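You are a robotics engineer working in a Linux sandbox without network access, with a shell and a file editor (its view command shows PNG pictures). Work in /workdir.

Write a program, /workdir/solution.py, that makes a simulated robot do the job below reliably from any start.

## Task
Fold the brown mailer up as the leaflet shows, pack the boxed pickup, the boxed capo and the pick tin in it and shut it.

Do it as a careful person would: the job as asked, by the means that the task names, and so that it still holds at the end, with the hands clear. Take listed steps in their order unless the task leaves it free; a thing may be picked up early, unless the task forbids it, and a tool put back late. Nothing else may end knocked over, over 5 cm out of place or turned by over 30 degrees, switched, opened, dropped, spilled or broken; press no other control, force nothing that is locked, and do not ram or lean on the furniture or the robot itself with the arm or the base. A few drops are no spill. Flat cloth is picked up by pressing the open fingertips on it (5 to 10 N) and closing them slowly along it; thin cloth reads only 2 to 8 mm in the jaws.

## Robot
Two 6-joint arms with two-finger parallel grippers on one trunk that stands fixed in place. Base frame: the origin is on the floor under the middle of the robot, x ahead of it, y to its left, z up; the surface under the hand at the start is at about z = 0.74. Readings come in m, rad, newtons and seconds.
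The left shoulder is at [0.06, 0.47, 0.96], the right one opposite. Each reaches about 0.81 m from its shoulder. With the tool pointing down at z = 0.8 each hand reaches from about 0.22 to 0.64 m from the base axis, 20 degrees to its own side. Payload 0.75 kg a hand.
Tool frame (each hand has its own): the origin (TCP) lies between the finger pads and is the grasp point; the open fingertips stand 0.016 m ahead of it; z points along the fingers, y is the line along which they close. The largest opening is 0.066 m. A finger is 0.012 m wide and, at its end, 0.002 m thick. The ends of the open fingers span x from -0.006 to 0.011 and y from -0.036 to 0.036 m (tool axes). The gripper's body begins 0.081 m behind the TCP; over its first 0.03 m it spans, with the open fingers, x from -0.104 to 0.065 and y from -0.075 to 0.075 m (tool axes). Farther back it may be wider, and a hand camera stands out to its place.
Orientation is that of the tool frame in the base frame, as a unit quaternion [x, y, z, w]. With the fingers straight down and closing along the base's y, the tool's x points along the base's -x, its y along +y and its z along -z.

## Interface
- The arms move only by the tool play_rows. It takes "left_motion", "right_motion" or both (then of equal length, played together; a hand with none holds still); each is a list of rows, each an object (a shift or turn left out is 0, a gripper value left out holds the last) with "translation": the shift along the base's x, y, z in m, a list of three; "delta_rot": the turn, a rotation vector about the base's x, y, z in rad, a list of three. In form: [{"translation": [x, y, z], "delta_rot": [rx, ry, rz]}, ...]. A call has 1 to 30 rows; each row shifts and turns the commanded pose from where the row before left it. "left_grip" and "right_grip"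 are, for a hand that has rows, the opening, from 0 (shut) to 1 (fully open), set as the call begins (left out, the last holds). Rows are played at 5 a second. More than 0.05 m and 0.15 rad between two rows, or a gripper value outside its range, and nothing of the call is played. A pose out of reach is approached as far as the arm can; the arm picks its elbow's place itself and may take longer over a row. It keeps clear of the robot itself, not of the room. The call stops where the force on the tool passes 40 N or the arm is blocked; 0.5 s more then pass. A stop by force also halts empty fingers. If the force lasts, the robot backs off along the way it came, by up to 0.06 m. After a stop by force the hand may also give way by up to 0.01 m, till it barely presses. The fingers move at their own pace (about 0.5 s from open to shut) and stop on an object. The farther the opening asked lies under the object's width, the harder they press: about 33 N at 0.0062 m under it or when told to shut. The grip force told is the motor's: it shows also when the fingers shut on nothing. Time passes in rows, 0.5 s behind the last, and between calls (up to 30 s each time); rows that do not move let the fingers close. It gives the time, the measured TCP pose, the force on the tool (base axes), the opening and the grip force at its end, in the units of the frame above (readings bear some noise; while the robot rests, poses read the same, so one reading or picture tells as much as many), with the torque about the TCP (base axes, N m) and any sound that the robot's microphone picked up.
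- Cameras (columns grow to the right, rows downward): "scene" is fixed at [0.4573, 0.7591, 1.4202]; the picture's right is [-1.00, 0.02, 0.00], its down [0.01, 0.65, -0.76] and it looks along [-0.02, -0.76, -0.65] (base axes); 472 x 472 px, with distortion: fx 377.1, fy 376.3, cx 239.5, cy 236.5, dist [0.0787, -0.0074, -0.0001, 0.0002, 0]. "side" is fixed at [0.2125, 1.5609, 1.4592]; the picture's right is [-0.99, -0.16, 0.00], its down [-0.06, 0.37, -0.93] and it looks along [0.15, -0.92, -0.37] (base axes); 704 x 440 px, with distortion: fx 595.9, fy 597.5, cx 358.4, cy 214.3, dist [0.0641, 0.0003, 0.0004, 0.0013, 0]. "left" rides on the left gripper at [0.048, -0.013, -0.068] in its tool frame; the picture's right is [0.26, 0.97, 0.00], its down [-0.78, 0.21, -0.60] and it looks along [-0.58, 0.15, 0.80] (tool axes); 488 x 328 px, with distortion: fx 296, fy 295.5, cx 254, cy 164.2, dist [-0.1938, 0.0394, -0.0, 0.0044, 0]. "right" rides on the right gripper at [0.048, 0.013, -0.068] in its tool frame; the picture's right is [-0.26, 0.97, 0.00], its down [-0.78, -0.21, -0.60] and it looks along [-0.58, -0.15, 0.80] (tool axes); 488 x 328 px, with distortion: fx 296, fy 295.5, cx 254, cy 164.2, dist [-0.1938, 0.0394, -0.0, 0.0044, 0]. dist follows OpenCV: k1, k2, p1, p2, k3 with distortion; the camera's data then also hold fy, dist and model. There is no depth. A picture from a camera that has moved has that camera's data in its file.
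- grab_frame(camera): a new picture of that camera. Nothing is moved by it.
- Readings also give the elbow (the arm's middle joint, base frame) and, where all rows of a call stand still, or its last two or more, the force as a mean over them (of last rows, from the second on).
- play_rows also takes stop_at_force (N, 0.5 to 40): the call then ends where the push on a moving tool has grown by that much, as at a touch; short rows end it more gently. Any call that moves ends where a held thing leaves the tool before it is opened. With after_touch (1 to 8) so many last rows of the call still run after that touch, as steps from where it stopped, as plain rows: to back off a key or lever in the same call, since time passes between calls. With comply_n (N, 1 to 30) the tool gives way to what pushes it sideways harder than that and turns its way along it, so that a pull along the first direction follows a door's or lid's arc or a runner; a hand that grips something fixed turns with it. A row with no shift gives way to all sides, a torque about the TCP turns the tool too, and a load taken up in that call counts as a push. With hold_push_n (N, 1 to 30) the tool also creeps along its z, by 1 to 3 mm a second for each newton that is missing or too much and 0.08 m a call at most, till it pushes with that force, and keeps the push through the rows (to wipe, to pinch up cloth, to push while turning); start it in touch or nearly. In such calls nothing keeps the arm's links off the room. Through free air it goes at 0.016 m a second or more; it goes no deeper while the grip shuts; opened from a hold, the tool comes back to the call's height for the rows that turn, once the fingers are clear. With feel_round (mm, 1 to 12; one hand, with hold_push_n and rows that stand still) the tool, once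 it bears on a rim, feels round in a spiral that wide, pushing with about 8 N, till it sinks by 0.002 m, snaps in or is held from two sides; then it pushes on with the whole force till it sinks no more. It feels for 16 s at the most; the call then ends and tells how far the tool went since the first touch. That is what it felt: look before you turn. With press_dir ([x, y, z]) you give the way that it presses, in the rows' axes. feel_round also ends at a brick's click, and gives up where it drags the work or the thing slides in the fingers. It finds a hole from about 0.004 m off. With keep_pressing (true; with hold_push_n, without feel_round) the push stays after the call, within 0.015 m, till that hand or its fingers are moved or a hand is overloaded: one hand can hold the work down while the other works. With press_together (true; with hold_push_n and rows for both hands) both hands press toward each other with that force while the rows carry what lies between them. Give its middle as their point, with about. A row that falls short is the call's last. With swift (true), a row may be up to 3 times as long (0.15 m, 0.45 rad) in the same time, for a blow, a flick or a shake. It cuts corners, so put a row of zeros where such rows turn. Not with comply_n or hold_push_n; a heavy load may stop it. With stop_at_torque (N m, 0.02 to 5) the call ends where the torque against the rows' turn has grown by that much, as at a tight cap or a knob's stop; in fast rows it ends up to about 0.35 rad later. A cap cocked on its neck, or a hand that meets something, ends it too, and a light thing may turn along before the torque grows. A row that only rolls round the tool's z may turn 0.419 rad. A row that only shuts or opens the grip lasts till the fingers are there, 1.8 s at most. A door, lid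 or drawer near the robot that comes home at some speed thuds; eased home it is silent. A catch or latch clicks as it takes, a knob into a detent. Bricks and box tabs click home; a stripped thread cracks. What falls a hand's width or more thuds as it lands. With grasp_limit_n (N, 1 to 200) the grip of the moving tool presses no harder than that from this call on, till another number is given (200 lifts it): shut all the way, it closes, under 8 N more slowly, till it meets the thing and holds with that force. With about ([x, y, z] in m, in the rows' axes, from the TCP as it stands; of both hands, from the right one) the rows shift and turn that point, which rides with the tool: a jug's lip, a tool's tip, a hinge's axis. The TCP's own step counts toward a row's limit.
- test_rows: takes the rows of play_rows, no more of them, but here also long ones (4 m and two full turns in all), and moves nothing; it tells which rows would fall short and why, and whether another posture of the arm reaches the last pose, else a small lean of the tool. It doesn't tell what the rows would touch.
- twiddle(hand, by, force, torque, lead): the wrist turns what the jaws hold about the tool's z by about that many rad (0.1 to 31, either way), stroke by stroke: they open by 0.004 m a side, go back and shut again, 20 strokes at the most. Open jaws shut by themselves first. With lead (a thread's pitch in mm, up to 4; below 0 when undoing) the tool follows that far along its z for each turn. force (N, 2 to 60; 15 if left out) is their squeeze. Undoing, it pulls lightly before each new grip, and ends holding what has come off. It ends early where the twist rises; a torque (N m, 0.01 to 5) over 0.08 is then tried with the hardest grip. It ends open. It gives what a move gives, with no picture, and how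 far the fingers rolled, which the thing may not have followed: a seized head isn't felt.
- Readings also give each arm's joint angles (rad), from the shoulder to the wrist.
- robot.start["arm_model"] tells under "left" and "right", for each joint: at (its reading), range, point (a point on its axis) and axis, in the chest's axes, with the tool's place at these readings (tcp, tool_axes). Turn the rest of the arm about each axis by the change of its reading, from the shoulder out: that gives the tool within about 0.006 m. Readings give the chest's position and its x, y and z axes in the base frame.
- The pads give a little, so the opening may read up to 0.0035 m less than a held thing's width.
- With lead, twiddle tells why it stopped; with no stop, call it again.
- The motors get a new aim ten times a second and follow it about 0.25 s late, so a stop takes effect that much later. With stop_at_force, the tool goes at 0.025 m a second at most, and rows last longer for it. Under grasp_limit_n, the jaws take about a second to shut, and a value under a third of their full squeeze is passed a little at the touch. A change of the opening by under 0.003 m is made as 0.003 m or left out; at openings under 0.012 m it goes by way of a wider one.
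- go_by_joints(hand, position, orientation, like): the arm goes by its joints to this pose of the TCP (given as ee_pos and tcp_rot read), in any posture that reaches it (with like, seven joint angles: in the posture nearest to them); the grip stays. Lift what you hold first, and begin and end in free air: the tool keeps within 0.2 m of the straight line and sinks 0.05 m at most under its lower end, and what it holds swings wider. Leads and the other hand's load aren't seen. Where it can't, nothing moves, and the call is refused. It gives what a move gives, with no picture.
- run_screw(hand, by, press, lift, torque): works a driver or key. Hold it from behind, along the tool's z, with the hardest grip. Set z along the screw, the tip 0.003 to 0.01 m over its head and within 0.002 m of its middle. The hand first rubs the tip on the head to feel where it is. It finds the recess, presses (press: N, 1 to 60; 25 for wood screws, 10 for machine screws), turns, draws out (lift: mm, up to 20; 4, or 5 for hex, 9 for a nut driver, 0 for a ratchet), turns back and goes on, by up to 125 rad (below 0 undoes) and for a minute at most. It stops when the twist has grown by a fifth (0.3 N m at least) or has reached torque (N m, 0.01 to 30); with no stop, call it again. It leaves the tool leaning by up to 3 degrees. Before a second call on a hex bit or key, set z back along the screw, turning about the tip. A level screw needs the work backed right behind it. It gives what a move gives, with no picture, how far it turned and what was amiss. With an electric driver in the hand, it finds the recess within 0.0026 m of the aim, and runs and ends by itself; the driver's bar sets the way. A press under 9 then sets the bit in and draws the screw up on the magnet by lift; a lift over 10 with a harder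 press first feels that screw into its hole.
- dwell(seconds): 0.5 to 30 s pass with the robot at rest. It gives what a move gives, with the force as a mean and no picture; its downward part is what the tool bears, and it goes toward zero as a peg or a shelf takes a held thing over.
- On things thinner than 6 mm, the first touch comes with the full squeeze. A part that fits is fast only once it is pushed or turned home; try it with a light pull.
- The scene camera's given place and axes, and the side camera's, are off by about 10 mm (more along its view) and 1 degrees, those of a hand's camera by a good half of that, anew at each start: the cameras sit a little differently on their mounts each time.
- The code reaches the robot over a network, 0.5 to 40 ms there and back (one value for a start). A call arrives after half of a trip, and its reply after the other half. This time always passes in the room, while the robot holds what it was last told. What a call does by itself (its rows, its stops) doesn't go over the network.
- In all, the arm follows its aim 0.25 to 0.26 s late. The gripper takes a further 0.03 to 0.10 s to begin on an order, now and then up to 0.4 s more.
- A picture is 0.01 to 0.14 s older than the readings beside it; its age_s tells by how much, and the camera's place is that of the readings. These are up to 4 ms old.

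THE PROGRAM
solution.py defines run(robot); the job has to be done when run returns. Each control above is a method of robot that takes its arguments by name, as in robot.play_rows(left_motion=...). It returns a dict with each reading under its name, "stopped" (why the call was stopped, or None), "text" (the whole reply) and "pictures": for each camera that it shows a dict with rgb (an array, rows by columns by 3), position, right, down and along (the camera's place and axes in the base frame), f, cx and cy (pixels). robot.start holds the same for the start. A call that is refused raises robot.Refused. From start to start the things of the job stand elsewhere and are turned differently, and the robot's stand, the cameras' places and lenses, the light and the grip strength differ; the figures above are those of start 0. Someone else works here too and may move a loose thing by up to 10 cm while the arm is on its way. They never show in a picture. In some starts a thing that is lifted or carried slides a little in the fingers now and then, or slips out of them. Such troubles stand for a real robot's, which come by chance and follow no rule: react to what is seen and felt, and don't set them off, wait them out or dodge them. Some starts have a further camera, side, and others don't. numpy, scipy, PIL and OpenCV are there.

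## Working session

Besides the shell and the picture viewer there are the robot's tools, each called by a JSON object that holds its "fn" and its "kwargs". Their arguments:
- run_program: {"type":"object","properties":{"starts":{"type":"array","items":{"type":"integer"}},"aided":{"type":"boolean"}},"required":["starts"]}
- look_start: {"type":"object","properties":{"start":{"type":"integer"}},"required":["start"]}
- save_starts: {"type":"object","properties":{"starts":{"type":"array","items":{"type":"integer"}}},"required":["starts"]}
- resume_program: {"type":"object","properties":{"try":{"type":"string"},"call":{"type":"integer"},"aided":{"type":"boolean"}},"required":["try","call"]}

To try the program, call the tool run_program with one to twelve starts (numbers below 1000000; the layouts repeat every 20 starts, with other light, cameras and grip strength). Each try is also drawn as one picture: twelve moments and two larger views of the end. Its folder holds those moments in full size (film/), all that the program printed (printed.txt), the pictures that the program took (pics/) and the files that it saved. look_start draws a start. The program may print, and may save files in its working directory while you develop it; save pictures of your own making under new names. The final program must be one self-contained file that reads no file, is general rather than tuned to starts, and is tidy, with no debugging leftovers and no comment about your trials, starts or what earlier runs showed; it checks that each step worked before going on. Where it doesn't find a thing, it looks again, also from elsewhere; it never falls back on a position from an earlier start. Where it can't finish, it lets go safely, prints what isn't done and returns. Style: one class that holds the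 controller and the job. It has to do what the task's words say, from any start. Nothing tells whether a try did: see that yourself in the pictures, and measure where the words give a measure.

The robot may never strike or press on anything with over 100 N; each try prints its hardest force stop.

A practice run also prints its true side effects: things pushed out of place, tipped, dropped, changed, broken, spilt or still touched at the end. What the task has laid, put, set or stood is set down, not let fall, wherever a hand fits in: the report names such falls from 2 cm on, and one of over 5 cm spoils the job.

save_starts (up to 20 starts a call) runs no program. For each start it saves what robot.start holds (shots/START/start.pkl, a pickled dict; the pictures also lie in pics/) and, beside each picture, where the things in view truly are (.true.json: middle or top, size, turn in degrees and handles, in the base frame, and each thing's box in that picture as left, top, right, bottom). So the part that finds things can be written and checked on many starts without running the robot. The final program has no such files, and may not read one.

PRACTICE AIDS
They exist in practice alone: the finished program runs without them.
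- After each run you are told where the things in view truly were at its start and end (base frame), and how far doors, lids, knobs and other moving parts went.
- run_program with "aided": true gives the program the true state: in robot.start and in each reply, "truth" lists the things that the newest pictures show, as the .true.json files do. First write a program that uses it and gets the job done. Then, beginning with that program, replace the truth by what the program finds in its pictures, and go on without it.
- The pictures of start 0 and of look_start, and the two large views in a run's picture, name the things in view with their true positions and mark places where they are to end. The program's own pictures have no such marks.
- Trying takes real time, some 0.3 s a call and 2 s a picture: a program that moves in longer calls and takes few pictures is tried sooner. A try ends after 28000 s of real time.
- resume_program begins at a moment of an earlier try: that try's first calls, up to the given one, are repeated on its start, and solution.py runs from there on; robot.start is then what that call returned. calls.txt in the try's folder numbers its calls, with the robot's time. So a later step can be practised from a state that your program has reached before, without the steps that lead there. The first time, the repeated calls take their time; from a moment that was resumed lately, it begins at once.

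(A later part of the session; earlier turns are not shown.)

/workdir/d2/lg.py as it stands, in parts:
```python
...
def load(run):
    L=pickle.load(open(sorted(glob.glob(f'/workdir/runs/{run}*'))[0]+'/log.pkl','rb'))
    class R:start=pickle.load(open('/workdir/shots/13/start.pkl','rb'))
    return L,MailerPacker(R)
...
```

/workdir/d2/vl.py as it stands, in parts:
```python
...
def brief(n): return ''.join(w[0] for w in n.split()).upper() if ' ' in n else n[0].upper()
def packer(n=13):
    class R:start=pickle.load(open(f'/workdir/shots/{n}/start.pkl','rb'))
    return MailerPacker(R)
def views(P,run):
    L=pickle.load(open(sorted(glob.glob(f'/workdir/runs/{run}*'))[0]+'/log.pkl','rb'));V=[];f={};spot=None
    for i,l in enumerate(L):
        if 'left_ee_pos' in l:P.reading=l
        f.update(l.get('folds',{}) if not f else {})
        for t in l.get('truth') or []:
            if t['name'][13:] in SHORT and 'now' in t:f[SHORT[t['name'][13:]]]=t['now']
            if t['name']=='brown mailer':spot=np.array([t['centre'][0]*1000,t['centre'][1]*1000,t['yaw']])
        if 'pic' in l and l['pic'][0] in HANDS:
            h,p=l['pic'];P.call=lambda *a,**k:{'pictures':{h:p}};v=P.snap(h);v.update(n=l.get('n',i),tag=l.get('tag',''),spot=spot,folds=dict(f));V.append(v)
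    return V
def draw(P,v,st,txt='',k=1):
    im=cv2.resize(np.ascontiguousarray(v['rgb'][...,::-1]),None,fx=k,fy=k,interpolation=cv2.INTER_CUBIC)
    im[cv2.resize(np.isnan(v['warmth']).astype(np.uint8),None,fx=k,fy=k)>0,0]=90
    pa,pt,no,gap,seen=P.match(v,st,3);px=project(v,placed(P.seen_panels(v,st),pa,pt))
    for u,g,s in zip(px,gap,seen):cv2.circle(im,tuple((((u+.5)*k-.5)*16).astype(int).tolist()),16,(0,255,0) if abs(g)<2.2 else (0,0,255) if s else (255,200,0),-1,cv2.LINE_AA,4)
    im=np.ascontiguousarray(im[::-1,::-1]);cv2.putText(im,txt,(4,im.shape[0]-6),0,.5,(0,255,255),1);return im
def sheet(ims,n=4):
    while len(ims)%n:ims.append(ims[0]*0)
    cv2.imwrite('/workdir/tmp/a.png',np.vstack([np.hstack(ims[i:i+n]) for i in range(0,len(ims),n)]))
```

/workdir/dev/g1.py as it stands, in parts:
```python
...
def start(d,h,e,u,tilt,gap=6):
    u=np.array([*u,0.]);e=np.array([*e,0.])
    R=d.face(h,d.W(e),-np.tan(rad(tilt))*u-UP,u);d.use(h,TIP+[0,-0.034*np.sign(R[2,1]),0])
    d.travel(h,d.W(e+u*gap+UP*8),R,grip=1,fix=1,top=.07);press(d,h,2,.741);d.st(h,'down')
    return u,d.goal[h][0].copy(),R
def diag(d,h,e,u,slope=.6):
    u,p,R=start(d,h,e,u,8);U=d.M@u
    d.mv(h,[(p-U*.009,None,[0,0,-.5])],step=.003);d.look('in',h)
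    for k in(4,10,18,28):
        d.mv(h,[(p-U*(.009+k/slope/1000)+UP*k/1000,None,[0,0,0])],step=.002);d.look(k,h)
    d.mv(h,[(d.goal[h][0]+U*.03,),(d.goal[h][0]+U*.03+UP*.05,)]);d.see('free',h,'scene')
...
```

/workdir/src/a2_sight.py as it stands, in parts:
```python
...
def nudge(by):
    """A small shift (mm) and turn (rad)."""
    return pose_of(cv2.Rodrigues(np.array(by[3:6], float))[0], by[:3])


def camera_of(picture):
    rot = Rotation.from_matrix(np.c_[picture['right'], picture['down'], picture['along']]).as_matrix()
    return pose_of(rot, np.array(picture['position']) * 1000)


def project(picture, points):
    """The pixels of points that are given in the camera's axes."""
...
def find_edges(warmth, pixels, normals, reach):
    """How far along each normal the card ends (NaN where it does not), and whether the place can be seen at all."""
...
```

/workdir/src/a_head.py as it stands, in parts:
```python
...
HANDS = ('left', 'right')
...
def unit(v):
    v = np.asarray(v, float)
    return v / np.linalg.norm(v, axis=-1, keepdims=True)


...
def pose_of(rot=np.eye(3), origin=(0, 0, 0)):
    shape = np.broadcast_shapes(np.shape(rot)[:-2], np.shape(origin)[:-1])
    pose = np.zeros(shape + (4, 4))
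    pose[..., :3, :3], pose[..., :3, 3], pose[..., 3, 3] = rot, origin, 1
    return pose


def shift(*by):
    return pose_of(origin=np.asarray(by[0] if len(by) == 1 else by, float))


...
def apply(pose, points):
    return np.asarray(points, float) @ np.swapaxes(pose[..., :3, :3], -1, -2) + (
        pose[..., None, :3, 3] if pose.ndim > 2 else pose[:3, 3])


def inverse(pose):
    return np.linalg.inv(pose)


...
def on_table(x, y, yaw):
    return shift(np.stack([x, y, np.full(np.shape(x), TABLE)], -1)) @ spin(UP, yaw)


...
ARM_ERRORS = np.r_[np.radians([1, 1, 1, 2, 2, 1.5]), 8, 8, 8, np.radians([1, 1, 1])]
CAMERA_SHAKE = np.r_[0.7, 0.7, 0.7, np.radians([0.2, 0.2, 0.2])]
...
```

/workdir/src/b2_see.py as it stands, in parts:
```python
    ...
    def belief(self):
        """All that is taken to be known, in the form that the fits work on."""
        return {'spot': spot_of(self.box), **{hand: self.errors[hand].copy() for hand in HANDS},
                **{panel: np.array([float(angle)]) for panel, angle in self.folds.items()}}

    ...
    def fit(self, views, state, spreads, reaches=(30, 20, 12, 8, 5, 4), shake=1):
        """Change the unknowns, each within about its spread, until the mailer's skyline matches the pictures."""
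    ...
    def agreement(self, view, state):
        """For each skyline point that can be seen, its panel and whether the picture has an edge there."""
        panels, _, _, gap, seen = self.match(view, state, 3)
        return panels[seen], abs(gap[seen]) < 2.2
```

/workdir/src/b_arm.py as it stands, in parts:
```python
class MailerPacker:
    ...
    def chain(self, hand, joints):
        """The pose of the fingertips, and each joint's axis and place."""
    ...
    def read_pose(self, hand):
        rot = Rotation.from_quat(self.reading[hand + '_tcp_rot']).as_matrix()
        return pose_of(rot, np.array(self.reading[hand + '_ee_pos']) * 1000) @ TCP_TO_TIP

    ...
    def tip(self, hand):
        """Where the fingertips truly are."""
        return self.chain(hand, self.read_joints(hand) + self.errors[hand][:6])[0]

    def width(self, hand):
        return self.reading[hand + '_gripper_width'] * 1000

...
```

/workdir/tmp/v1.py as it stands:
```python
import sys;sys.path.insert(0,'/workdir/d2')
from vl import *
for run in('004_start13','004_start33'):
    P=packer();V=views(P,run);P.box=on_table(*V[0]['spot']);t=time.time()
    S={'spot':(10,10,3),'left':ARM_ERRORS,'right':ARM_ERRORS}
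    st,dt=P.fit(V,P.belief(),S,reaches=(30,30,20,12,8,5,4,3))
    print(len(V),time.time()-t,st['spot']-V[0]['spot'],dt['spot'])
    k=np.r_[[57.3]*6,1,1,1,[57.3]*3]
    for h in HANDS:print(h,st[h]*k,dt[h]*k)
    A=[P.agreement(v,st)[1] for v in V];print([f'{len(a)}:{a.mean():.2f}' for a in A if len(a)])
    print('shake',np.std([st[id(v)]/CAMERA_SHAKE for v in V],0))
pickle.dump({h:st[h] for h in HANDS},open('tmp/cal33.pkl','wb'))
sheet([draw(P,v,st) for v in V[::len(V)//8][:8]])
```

```bash
cd /workdir; cat > tmp/v3.py <<'E'
import sys;sys.path.insert(0,'/workdir/d2')
from vl import *
ims=[];out={}
for run in('004_start13','004_start33'):
    P=packer();V=views(P,run);P.box=on_table(*V[0]['spot'])
    st,dt=P.fit(V,P.belief(),{'spot':(10,10,3),'left':ARM_ERRORS,'right':ARM_ERRORS},reaches=(30,30,20,12,8,5,4,3))
    for h in HANDS:
        W=[v for v in V if v['hand']==h];im=np.median([v['rgb'] for v in W],0);T=inverse(P.mount[h]@nudge(st[h][6:]));out[run,h]=(im,T,{k:W[0][k] for k in('f','fy','cx','cy','dist')})
        im=(255*(im/255)**.45).astype(np.uint8)[...,::-1];im=cv2.resize(im,None,fx=2,fy=2,interpolation=cv2.INTER_CUBIC)
        for s in(1,-1):
            for p in((-6,33*s,0),(6,33*s,0),(6,35*s,0),(-6,35*s,0)):
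                u=project(W[0],apply(T,p));cv2.circle(im,tuple((u*2+.5).round().astype(int).tolist()),2,(0,0,255) if abs(p[1])==33 else (0,255,255),-1)
        ims.append(im[::-1,::-1][200:600])
pickle.dump(out,open('tmp/fing.pkl','wb'));sheet(ims,2)
E
python3 tmp/v3.py
```

```text
(no output)
```

View /workdir/tmp/a.png

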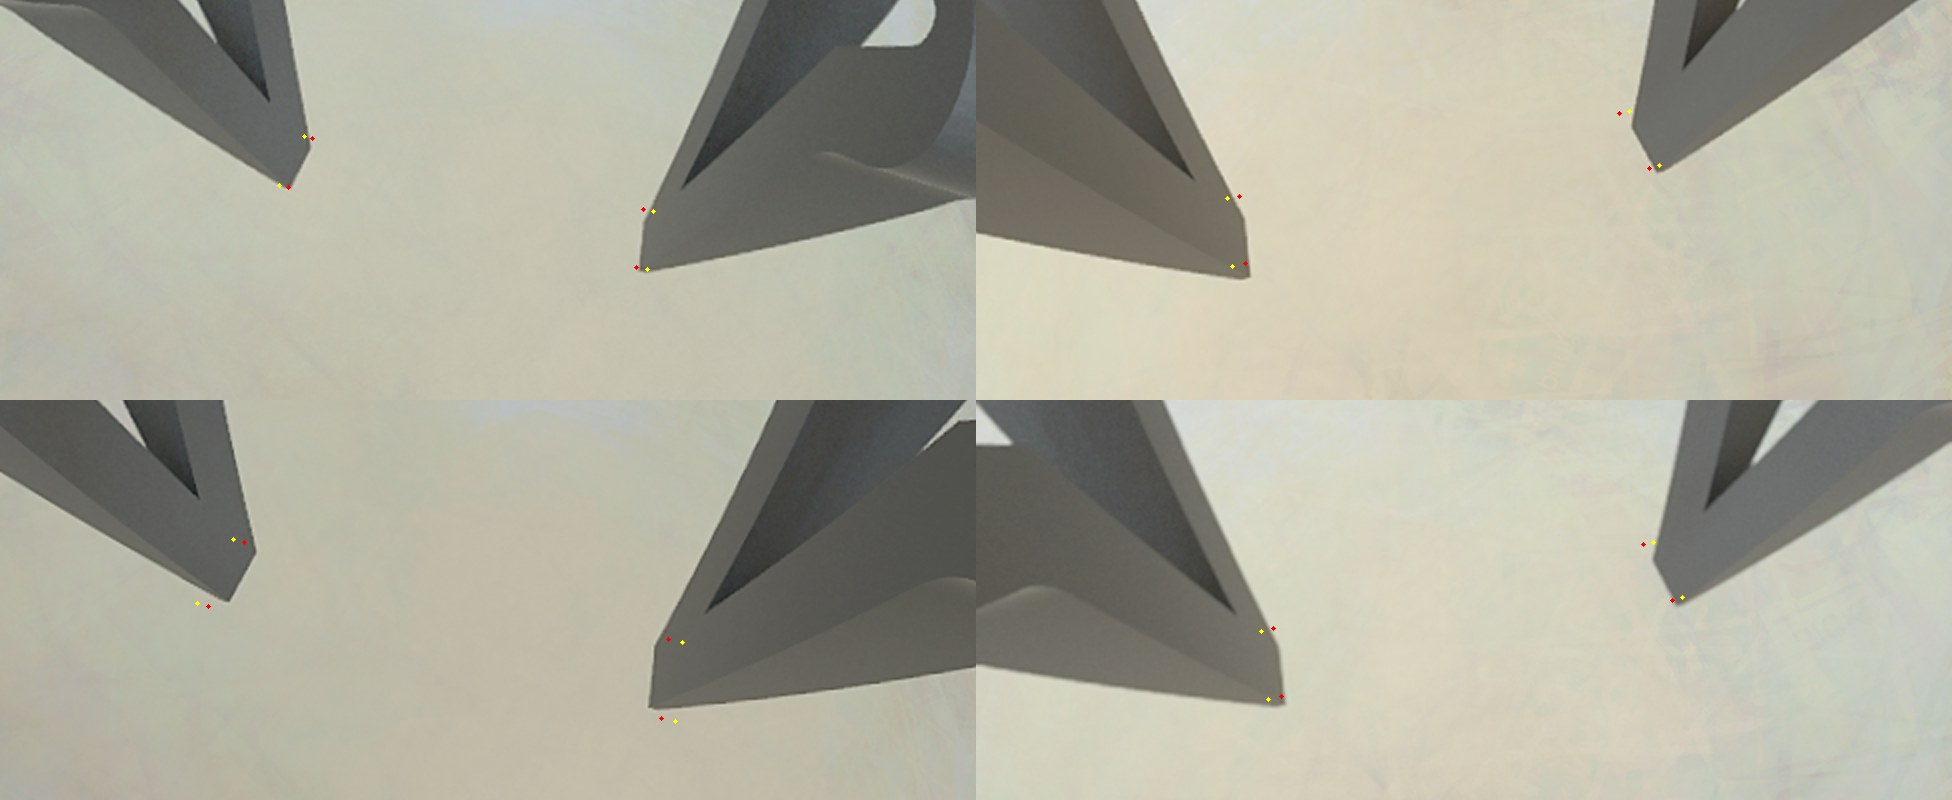

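```bash
cd /workdir; cat > tmp/v4.py <<'E'
import sys;sys.path.insert(0,'/workdir/d2')
from vl import *
from scipy.optimize import least_squares
F=list(pickle.load(open('tmp/fing.pkl','rb')).values())
def model(p):
    x0,s0,x1,sx,sy,y1=p;P=[];O=[]
    for s in(1,-1):
        for b in np.arange(2,34,2.):P+=[(x0-s0*b,33*s,-b),(x1+sx*b,(y1+sy*b)*s,-b)];O+=[(-1,0,0),(0,s,0)]
        for x in np.arange(-2,5,1.5):P.append((x,33*s,0));O.append((0,0,1))
    return np.array(P),np.array(O,float)
def tang(p):
    x0,s0,x1,sx,sy,y1=p;T=[]
    for s in(1,-1):T+=[(-s0,0,-1),(sx,sy*s,-1)]*16+[(1,0,0)]*5
    return np.array(T)
x=np.r_[-4.5,.45,6.5,.35,.3,34.5,np.zeros(24)]
for reach in(25,15,8,5,4,3):
    D=[]
    for i,(im,T,lens) in enumerate(F):
        g=cv2.GaussianBlur(im.sum(2).astype(np.float32),(0,0),.8);g=-np.minimum(g/np.percentile(g,75),1)*.2
        P,O=model(x[:6]);C=nudge(x[6+6*i:12+6*i])@T;u=project(lens,apply(C,P));t=unit(project(lens,apply(C,P+tang(x[:6])))-u);n=t[:,::-1]*(1,-1)
        n*=np.sign((n*(project(lens,apply(C,P+O))-u)).sum(1))[:,None];gap,_=find_edges(g,u,n,reach);ok=~np.isnan(gap);D.append((ok,u+n*gap[:,None],n))
    def f(x,split=False):
        P,_=model(x[:6]);r=[((project(F[i][2],apply(nudge(x[6+6*i:12+6*i])@F[i][1],P))-u)*n).sum(1)[ok] for i,(ok,u,n) in enumerate(D)]
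        return r if split else np.r_[np.concatenate(r)/.5,x[6:]/np.tile([1.5,1.5,1.5,.01,.01,.01],4)]
    x=least_squares(f,x,loss='soft_l1',x_scale='jac').x
print(np.array2string(x[:6],precision=3));print(x[6:].reshape(4,6)*[1,1,1,57,57,57])
for r in f(x,True):print(len(r),r.std().round(2),abs(r).max().round(2))
for i,(im,T,lens) in enumerate(F):print(apply(inverse(T)@nudge(x[6+6*i:12+6*i])@T,(0,0,0)))
E
python3 tmp/v4.py
```

```text
[-3.708  0.163  6.592  0.268  0.24  33.411]
[[-4.6 -1.8  0.2 -0.8  1.9  0.7]
 [ 2.2 -2.2 -0.5 -0.5 -1.5 -1.3]
 [-4.1 -0.1  8.   0.3  2.1  1. ]
 [ 3.9 -0.9  0.8  0.2 -2.3 -0.9]]
74 0.14 0.52
74 0.11 0.35
74 0.1 0.31
74 0.12 0.27
[-0.2 -0.8  0.5]
[ 1.5 -0.2  0.4]
[-4.3  0.3  6.4]
[ 0.7 -0.   1.1]
```

```bash
cd /workdir; python3 - <<'E'
import pickle,numpy as np
for r in('13','33'):
    L=pickle.load(open(f'runs/004_start{r}/log.pkl','rb'))
    for h in('left','right'):
        print(r,h,sorted({l[h+'_gripper_width'] for l in L if 'left_ee_pos' in l}),{(l['pic'][1]['f'],l['pic'][1]['cx'],l['pic'][1]['cy'],tuple(l['pic'][1]['dist'])) for l in L if 'pic' in l and l['pic'][0]==h})
for n in range(5,20):
    s=pickle.load(open(f'shots/{n}/start.pkl','rb'));print(n,[(s[h+'_gripper_width'],s['pictures'][h]['f'],s['pictures'][h]['cx']) for h in('left','right')],end=' ')
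E
```

```text
13 left [0.0659] {(296.0, 254.0, 164.2, (np.float64(-0.1938), np.float64(0.0394), np.float64(-0.0), np.float64(0.0044), np.float64(0.0)))}
13 right [0.0659] {(296.0, 254.0, 164.2, (np.float64(-0.1938), np.float64(0.0394), np.float64(-0.0), np.float64(0.0044), np.float64(0.0)))}
33 left [0.066] {(296.0, 254.0, 164.2, (np.float64(-0.1938), np.float64(0.0394), np.float64(-0.0), np.float64(0.0044), np.float64(0.0)))}
33 right [0.066] {(296.0, 254.0, 164.2, (np.float64(-0.1938), np.float64(0.0394), np.float64(-0.0), np.float64(0.0044), np.float64(0.0)))}
5 [(0.066, 296.0, 254.0), (0.066, 296.0, 254.0)] 6 [(0.066, 296.0, 254.0), (0.066, 296.0, 254.0)] 7 [(0.066, 296.0, 254.0), (0.066, 296.0, 254.0)] 8 [(0.066, 296.0, 254.0), (0.066, 296.0, 254.0)] 9 [(0.066, 296.0, 254.0), (0.066, 296.0, 254.0)] 10 [(0.066, 296.0, 254.0), (0.066, 296.0, 254.0)] 11 [(0.066, 296.0, 254.0), (0.066, 296.0, 254.0)] 12 [(0.066, 296.0, 254.0), (0.066, 296.0, 254.0)] 13 [(0.0659, 296.0, 254.0), (0.0659, 296.0, 254.0)] 14 [(0.066, 296.0, 254.0), (0.066, 296.0, 254.0)] 15 [(0.066, 296.0, 254.0), (0.066, 296.0, 254.0)] 16 [(0.0659, 296.0, 254.0), (0.0659, 296.0, 254.0)] 17 [(0.066, 296.0, 254.0), (0.066, 296.0, 254.0)] 18 [(0.066, 296.0, 254.0), (0.066, 296.0, 254.0)] 19 [(0.066, 296.0, 254.0), (0.066, 296.0, 254.0)] 
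```

```bash
cd /workdir; cat > tmp/v5.py <<'E'
import sys;sys.path.insert(0,'/workdir/d2')
from vl import *
M=MailerPacker
def camera(self,view,errors,shake=np.zeros(6)):
    h=view['hand'];q=view['joints'];e=errors
    if len(e)>16:
        pose,axes,places=self.chain(h,q);w=np.cross(axes,pose[:3,3]-116*pose[:3,2]-places)[:,2];q=q+w*e[16:22]/1000
    return shift(0,0,e[15])@self.chain(h,q+e[:6])[0]@self.mount[h]@nudge(e[6:12]+shake)@np.diag([1-e[12],1-e[12],1,1])
M.camera=camera
for run in('004_start13','004_start33'):
  for name,extra in(('zoom',[.03,1e-9,1e-9,1e-9]),('z',[1e-9,1e-9,1e-9,10]),('all',[.03,1e-9,1e-9,10,.0001,.03,.03,.1,.1,.0001])):
    P=packer();V=views(P,run);P.box=on_table(*V[0]['spot']);A=np.r_[ARM_ERRORS,extra];P.errors={h:np.zeros(len(A)) for h in HANDS}
    st,dt=P.fit(V,P.belief(),{'spot':(10,10,3),'left':A,'right':A},reaches=(30,30,20,12,8,5,4,3))
    k=np.r_[[57.3]*6,1,1,1,[57.3]*3,100,1,1,1,[100]*6][:len(A)];print(run,name,st['spot']-V[0]['spot'],(np.std([st[id(v)]/CAMERA_SHAKE for v in V])).round(3))
    for h in HANDS:print('  ',h[0],st[h]*k,'zoom+-',(dt[h]*k)[[12,15]])
E
python3 tmp/v5.py
```

```text
004_start13 zoom [-4.2 -2.2 -0.7] 0.505
   l [ -1.    0.4  -0.2   2.1   0.3  -0.2  -0.5   0.7 -22.3  -0.2   0.6   0.3   0.7   0.    0.   -0. ] zoom+- [0.4 0. ]
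   r [ 0.2  0.4 -0.4 -1.5  1.6 -0.   1.2 -2.3  1.1 -0.  -0.1 -0.1 -0.   0.   0.  -0. ] zoom+- [0.3 0. ]
004_start13 z [-4.1 -2.1 -0.7] 0.519
   l [ -1.    0.4  -0.3   2.1   0.3  -0.3  -0.9   1.1 -21.   -0.2   0.7   0.4   0.    0.    0.   -0.7] zoom+- [0.  1.3]
   r [ 0.2  0.2 -0.4 -1.5  1.7  0.   1.5 -1.7  0.5  0.  -0.2 -0.1  0.   0.   0.  -2. ] zoom+- [0.  1.4]
004_start13 all [-5.5 -1.7 -0.6] 0.506
   l [ -1.1  -0.3   0.1   2.    0.2  -0.3  -0.3  -0.2 -20.1  -0.2   0.6   0.2   0.5   0.    0.    1.4   0.   -1.2  -0.6 -11.5 -10.2  -0. ] zoom+- [0.4 1.9]
   r [ 0.4  0.  -0.7 -1.5  1.6  0.1  1.3 -2.2  1.3  0.1 -0.1 -0.1  0.1  0.   0.  -1.9  0.   0.5 -4.1 -4.9 -0.9 -0. ] zoom+- [0.3 1.7]
004_start33 zoom [-2.8  0.7 -0.3] 0.227
   l [-0.7  0.2 -0.1  2.1  0.4 -0.1 -3.3  1.4  5.2 -0.1 -0.1 -0.1  0.3  0.   0.   0. ] zoom+- [0.4 0. ]
   r [ 0.4  0.2 -0.3 -1.4  1.6 -0.8  5.3  2.8 -0.9 -0.3  0.4 -0.3  0.   0.   0.  -0. ] zoom+- [0.4 0. ]
004_start33 z [-2.9  0.6 -0.4] 0.221
   l [-0.7  0.3 -0.1  2.1  0.3 -0.1 -3.3  1.1  6.3 -0.1 -0.1 -0.1  0.   0.   0.   1.3] zoom+- [0.  1.3]
   r [ 0.4  0.1 -0.3 -1.4  1.7 -0.8  5.6  3.1 -1.2 -0.2  0.4 -0.3  0.   0.   0.  -1.4] zoom+- [0.  1.4]
004_start33 all [-2.8  0.9 -0.3] 0.205
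   l [-0.7  0.   0.2  2.1  0.3 -0.2 -3.3  1.1  5.9 -0.1 -0.1 -0.1  0.2  0.   0.   1.   0.  -0.7  1.2 -0.1 -5.  -0. ] zoom+- [0.5 1.9]
   r [ 0.4  0.5 -0.5 -1.3  1.7 -0.8  5.4  2.8 -1.  -0.3  0.4 -0.2  0.1  0.   0.  -0.   0.   0.9 -0.3 -2.3 -1.3 -0. ] zoom+- [0.4 1.8]
```

```bash
cd /workdir; cat > tmp/v6.py <<'E'
import sys;sys.path.insert(0,'/workdir/d2')
from vl import *
P=packer();P.errors=pickle.load(open('tmp/cal33.pkl','rb'))
for run in('034','042','045','046'):
    L=pickle.load(open(glob.glob(f'runs/{run}*')[0]+'/log.pkl','rb'));prev=None
    for a,b in zip(L,L[1:]):
        if 'touch_down' in a['where'] and 'touch_down' not in b['where']:
            P.reading=a;h=min(HANDS,key=lambda h:(a['goal'][h]-[l for l in L if l['n']==a['n']-1][0]['goal'][h])[2,3])
            T=P.tip(h);w=P.width(h);c=apply(T,[(x,s*(w/2+y),0) for x in(-4,6.6) for s in(1,-1) for y in(0,1)])
            print(run,a['n'],h,a['where'][1:3],'w%.0f'%w,'low %.1f'%(c[:,2].min()-740),'lean %.0f'%np.degrees(np.arccos(-T[2,2])),T[:2,3].round())
E
python3 tmp/v6.py
```

```text
034 6 left ['drag', 'hold'] w0 low 4.1 lean 0 [290. 101.]
034 11 right ['drag', 'hold'] w0 low 3.2 lean 1 [ 393. -155.]
034 25 right ['hold', 'touch_down'] w0 low 3.5 lean 30 [387. 105.]
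034 31 left ['fold_flat', 'catch_edge'] w66 low -0.6 lean 11 [377. 308.]
034 53 left ['fold_flat', 'catch_edge'] w66 low -0.2 lean 11 [377. 308.]
034 77 left ['fold_flat', 'catch_edge'] w66 low -0.3 lean 11 [376. 308.]
034 98 left ['fold_flat', 'catch_edge'] w66 low -0.6 lean 12 [377. 309.]
042 25 right ['hold', 'touch_down'] w0 low 3.1 lean 31 [386. 105.]
042 31 left ['fold_flat', 'catch_edge'] w66 low -0.4 lean 7 [377. 306.]
042 73 left ['hold', 'touch_down'] w0 low 3.1 lean 19 [382. 217.]
042 79 right ['fold_flat', 'catch_edge'] w66 low 0.1 lean 7 [384.  47.]
042 128 left ['hold', 'touch_down'] w0 low 3.3 lean 21 [285. 217.]
042 134 right ['fold_flat', 'catch_edge'] w66 low 0.1 lean 7 [306. -44.]
042 187 right ['hold', 'touch_down'] w0 low 3.2 lean 31 [291. 121.]
042 193 left ['fold_flat', 'catch_edge'] w66 low -0.1 lean 7 [265. 354.]
042 224 left ['fold_flat', 'catch_edge'] w66 low -0.2 lean 7 [267. 355.]
042 288 left ['hold', 'touch_down'] w0 low 3.9 lean 30 [351.  63.]
045 300 left ['hold', 'touch_down'] w0 low 2.6 lean 40 [403. 169.]
046 297 left ['hold', 'touch_down'] w0 low 2.6 lean 41 [403. 169.]
```

```bash
cd /workdir; cat > tmp/v7.py <<'E'
import sys;sys.path.insert(0,'/workdir/d2')
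from vl import *
P=packer();P.errors=pickle.load(open('tmp/cal33.pkl','rb'));S={}
for run in('042','046','057','061'):
    L=pickle.load(open(glob.glob(f'runs/{run}*')[0]+'/log.pkl','rb'))
    for l in L:
        if 'left_ee_pos' in l:last=l
        if 'pic' in l and l['pic'][0] in HANDS:
            h=l['pic'][0];w=last[h+'_gripper_width']*1000
            for t in(0,36,66):
                if abs(w-t)<1:S.setdefault((h,t),(w,l['pic'][1]))
ims=[]
for (h,t),(w,p) in sorted(S.items()):
    T=inverse(P.mount[h]@nudge(P.errors[h][6:]));im=(255*(p['rgb']/255)**.45).astype(np.uint8)[...,::-1];im=cv2.resize(im,None,fx=2,fy=2,interpolation=cv2.INTER_CUBIC)
    for s in(1,-1):
        for q in((-3.7,w/2*s,0),(6.6,w/2*s,0)):
            u=project(p,apply(T,q));cv2.circle(im,tuple((u*2+.5).round().astype(int).tolist()),2,(0,0,255),-1)
    ims.append(im[::-1,::-1][250:600,180:780]);print(h,w)
sheet(ims,3)
E
python3 tmp/v7.py
```

```text
left 0.0
left 35.8
left 65.60000000000001
right 0.0
right 36.2
right 66.0
```

View /workdir/tmp/a.png

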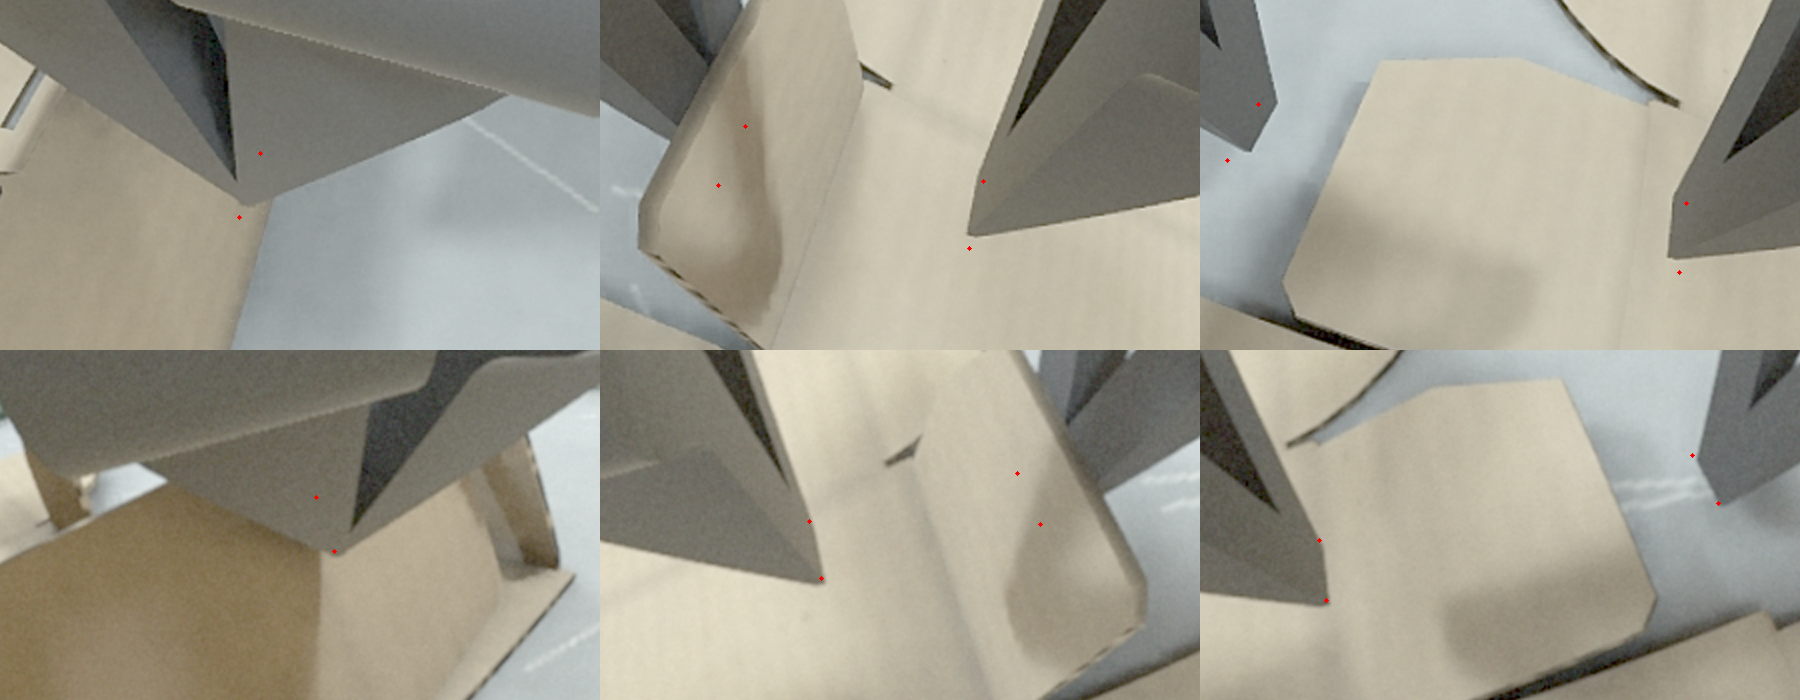

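```bash
cd /workdir; cat > tmp/v8.py <<'E'
import sys;sys.path.insert(0,'/workdir/d2')
from vl import *
print(np.array([np.r_[packer(n).mount['left'][:3,3],packer(n).mount['right'][:3,3]] for n in range(20)]).T)
P=packer()
for r in('13','33'):
    L=pickle.load(open(f'runs/004_start{r}/log.pkl','rb'));A={h:[] for h in HANDS}
    for l in L:
        if 'left_ee_pos' in l:P.reading=l
        if 'pic' in l:h,p=l['pic'];A[h].append((inverse(P.read_pose(h))@camera_of(p))[:3,3])
    print(r,[np.mean(A[h],0) for h in HANDS])
E
python3 tmp/v8.py
```

```text
[[ 44.5  44.2  44.8  45.   44.9  45.5  46.2  44.8  45.6  44.3  45.   45.4  45.2  41.1  44.9  44.6  44.5  44.5  44.8  44.2]
 [-12.8 -12.  -12.1 -13.4 -12.1 -12.4 -13.  -11.9 -13.3 -12.8 -11.6 -13.  -13.1 -12.2 -12.  -13.  -12.6 -13.1 -13.1 -13.1]
 [-83.4 -81.9 -83.6 -83.1 -83.4 -83.1 -83.5 -83.2 -83.1 -83.5 -83.3 -83.7 -83.3 -78.5 -83.2 -83.5 -83.4 -83.3 -83.4 -83.3]
 [ 46.4  44.2  44.4  46.2  44.   43.   44.5  44.   46.2  46.3  43.2  45.9  45.6  46.1  43.7  46.3  45.3  46.9  46.3  46.5]
 [ 11.9  13.5  11.4  13.9  12.   13.3  14.5  11.5  14.1  11.4  12.3  13.7  14.4  12.2  11.7  12.3  11.4  12.1  12.4  11.7]
 [-83.3 -83.7 -83.5 -83.4 -83.4 -83.5 -83.3 -83.3 -83.2 -83.6 -83.5 -83.3 -83.4 -83.3 -83.6 -83.5 -83.5 -83.3 -83.9 -83.4]]
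13 [array([ 41.1, -11.8, -78.2]), array([ 46. ,  12.3, -83.7])]
33 [array([ 45.2, -11.9, -83.6]), array([ 43.6,  12.5, -83.5])]
```

```bash
cd /workdir; python3 - <<'E'
s=open('/workdir/d2/vl.py').read()
s=s.replace("""    for i,l in enumerate(L):
""","""    P.mount=mount_of(L,P)
    for i,l in enumerate(L):
""").replace("def views(","""def mount_of(L,P):
    A={h:[] for h in HANDS}
    for l in L:
        if 'left_ee_pos' in l:P.reading=l
        if 'pic' in l and l['pic'][0] in HANDS:h,p=l['pic'];A[h].append(inverse(P.read_pose(h))@camera_of(p))
    return {h:pose_of(Rotation.from_matrix(np.array(A[h])[:,:3,:3]).mean().as_matrix(),np.median(A[h],0)[:3,3]) if A[h] else P.mount[h] for h in HANDS}
def views(""")
open('/workdir/d2/vl.py','w').write(s)
E
python3 tmp/v1.py | grep -v "'"; python3 tmp/v3.py; python3 tmp/v4.py
```

```text
56 5.102938890457153 [-4.1 -2.1 -0.7] [0.8 0.6 0.1]
left [ -1.    0.5  -0.3   2.1   0.3  -0.2  -0.9   0.9 -20.7  -0.2   0.7   0.4] [0.1 0.1 0.2 0.1 0.1 0.8 1.  0.6 0.5 0.1 0.5 0.7]
right [ 0.2  0.4 -0.4 -1.5  1.6 -0.   1.2 -2.4  1.1 -0.  -0.1 -0.1] [0.1 0.1 0.2 0.1 0.1 0.8 0.9 0.5 0.5 0.1 0.5 0.7]
shake [0.5 0.4 0.3 0.5 0.6 0.6]
56 4.828448057174683 [-2.9  0.7 -0.3] [0.8 0.6 0.1]
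left [-0.7  0.2 -0.1  2.1  0.4 -0.2 -3.5  1.6  5.8 -0.1 -0.1 -0.1] [0.1 0.1 0.2 0.1 0.1 0.8 0.8 0.6 0.5 0.1 0.5 0.7]
right [ 0.5  0.2 -0.3 -1.4  1.6 -0.8  5.2  2.9 -0.9 -0.3  0.4 -0.3] [0.1 0.1 0.2 0.1 0.1 0.8 0.8 0.5 0.6 0.1 0.5 0.7]
shake [0.2 0.2 0.2 0.2 0.2 0.2]
[-4.352  0.164  5.947  0.267  0.24  33.416]
[[-4.1 -2.5  0.1 -0.9  1.8  0.7]
 [ 1.9 -2.5 -1.2 -0.5 -1.6 -1.3]
 [-3.  -0.6  1.1  0.2  2.1  0.8]
 [ 4.6  0.5  1.8  0.2 -2.3 -1. ]]
74 0.14 0.51
74 0.11 0.35
74 0.09 0.28
74 0.12 0.29
[ 0.3 -0.5  0.6]
[ 2.1 -0.4 -0.1]
[0.3 0.4 1.2]
[-1.2  0.2  0.9]
```

```bash
cd /workdir; python3 - <<'E'
s=open('tmp/v4.py').read()
s=s.replace("x0,s0,x1,sx,sy,y1=p","x0,s0,x1,sx,sy,y1,y0,t0,yt=p").replace("(x0-s0*b,33*s,-b)","(x0-s0*b,(y0+t0*b)*s,-b)").replace("P.append((x,33*s,0))","P.append((x,(y0+yt)*s,0))").replace("(-s0,0,-1)","(-s0,t0*s,-1)")
s=s.replace("34.5,np.zeros","34.5,33,0,0,np.zeros").replace("x[:6]","x[:9]").replace("x[6+6*i:12+6*i]","x[9+6*i:15+6*i]").replace("x[6:]/np.tile([1.5,1.5,1.5,.01,.01,.01],4)","x[9:]/np.tile([1.,1,1,.007,.007,.01],4),x[8]/.1,(x[5]-x[6]-1)/1.").replace("x[6:].reshape","x[9:].reshape")
open('tmp/v4.py','w').write(s)
E
python3 tmp/v4.py
```

```text
[-3.506  0.349  6.246  0.209  0.419 34.945 32.803  0.095  0.014]
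[[-0.5 -0.2 -0.1 -0.2  0.   0.2]
 [-1.2 -0.7 -1.7 -0.1  0.2 -0.7]
 [ 0.5  0.   0.4  0.   0.1  0.1]
 [ 0.4  1.5  0.9  0.2  0.  -0.2]]
74 0.06 0.16
74 0.06 0.18
74 0.07 0.21
74 0.08 0.23
[-0.1 -0.3 -0.1]
[ 1.7 -0.6 -1. ]
[-0.1  0.7  0.3]
[-1.5 -0.  -0.1]
```

```bash
cd /workdir; cat > tmp/v9.py <<'E'
import sys;sys.path.insert(0,'/workdir/d2')
from vl import *
P=packer();P.errors=pickle.load(open('tmp/cal33.pkl','rb'));rng=np.random.default_rng(0);ims=[]
for run in('042','045','046','049','050','057','058','059','061'):
  for v in views(P,run):
    if v['tag'] not in('free','in','straddle','over','held','raised'):continue
    P.folds.update(v['folds']);P.box=on_table(*(v['spot']+rng.normal(0,(5,5,2))));tf=dict(P.folds)
    S={'spot':(8,8,3),**{p:6 for p,a in P.folds.items() if abs(a)>2}}
    for p in list(S)[1:]:P.folds[p]+=rng.normal(0,4)
    st,dt=P.fit([v],P.belief(),S);pa,ok=P.agreement(v,st)
    if len(ok)<25:continue
    print(run,v['n'],v['hand'][0],v['tag'],len(ok),'%.2f'%ok.mean(),st['spot']-v['spot'],dt['spot'],' '.join(f'{brief(p)}{st[p][0]-tf[p]:+.0f}' for p in list(S)[1:] if dt[p][0]<2.5))
    ims.append(draw(P,v,st,f"{run} {v['n']}"))
sheet(ims[::max(1,len(ims)//12)][:12])
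E
python3 tmp/v9.py
```

```text
042 65 l free 45 1.00 [-2.3  1.8 -0.3] [1.1 1.2 0.3] 
042 119 r free 43 0.91 [-3.  -0.9  0.3] [1.1 1.1 0.3] 
042 176 r free 48 0.94 [-4.8 -0.2  0.1] [1.9 1.  0.3] 
042 268 l free 51 1.00 [-4.2  1.8 -0.8] [1.9 1.  0.3] 
045 310 r free 51 0.88 [-3.5 -0.5  0. ] [2.3 2.1 1. ] F-1 RFE+1
045 347 r raised 34 0.59 [11.8 12.5  5.7] [2.1 4.1 1.8] RBE-2
045 358 r straddle 45 0.91 [1.4 4.3 0.1] [4.4 5.4 0.4] 
045 377 r free 34 0.79 [ 3.4  5.1 -0.5] [4.2 3.8 1.3] B+1
046 307 r free 35 0.97 [-4.4  2.1 -1. ] [2.4 2.  0.9] F-1 RFE+1
046 318 r free 47 0.89 [-4.7 -0.7  0. ] [1.6 1.6 0.6] F-0 B+0 RBE-1
049 379 r straddle 38 1.00 [ 0.9  4.4 -0.3] [4.5 5.2 0.5] 
050 379 r straddle 33 1.00 [ 3.8  9.3 -0.4] [4.2 5.2 0.4] 
057 379 r straddle 41 0.98 [-0.9  3.3 -0.1] [4.  5.3 0.3] RO-2
057 448 l straddle 40 0.93 [ 0.9 -2.2  0.1] [5.2 3.1 0.3] LO-3
058 448 l straddle 42 0.76 [-4.4  1.   0.1] [5.3 3.5 0.3] 
059 529 r in 30 0.73 [-4.3 -0.8  2.9] [3.3 4.4 1.7] LO+3
059 559 r over 27 0.78 [ 1.9  6.2 -1. ] [5.  4.8 1.3] 
059 567 r in 42 0.93 [-7.3  4.5 -1.3] [1.8 3.7 1. ] LO+4
061 601 l free 74 0.97 [-3.5  0.6  0.6] [3.1 2.3 0.6] B+1 RO+5
061 616 l free 67 0.46 [ 8.6 -2.   1.9] [1.9 3.6 0.7] B+3 T-3
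061 643 r free 63 0.56 [-4.7  3.   3. ] [4.  3.7 2.4] B+1 T-1
061 685 l free 92 0.95 [-2.3 -0.1 -0.2] [1.1 1.7 0.4] LO+1 RW+0 RO+1
```

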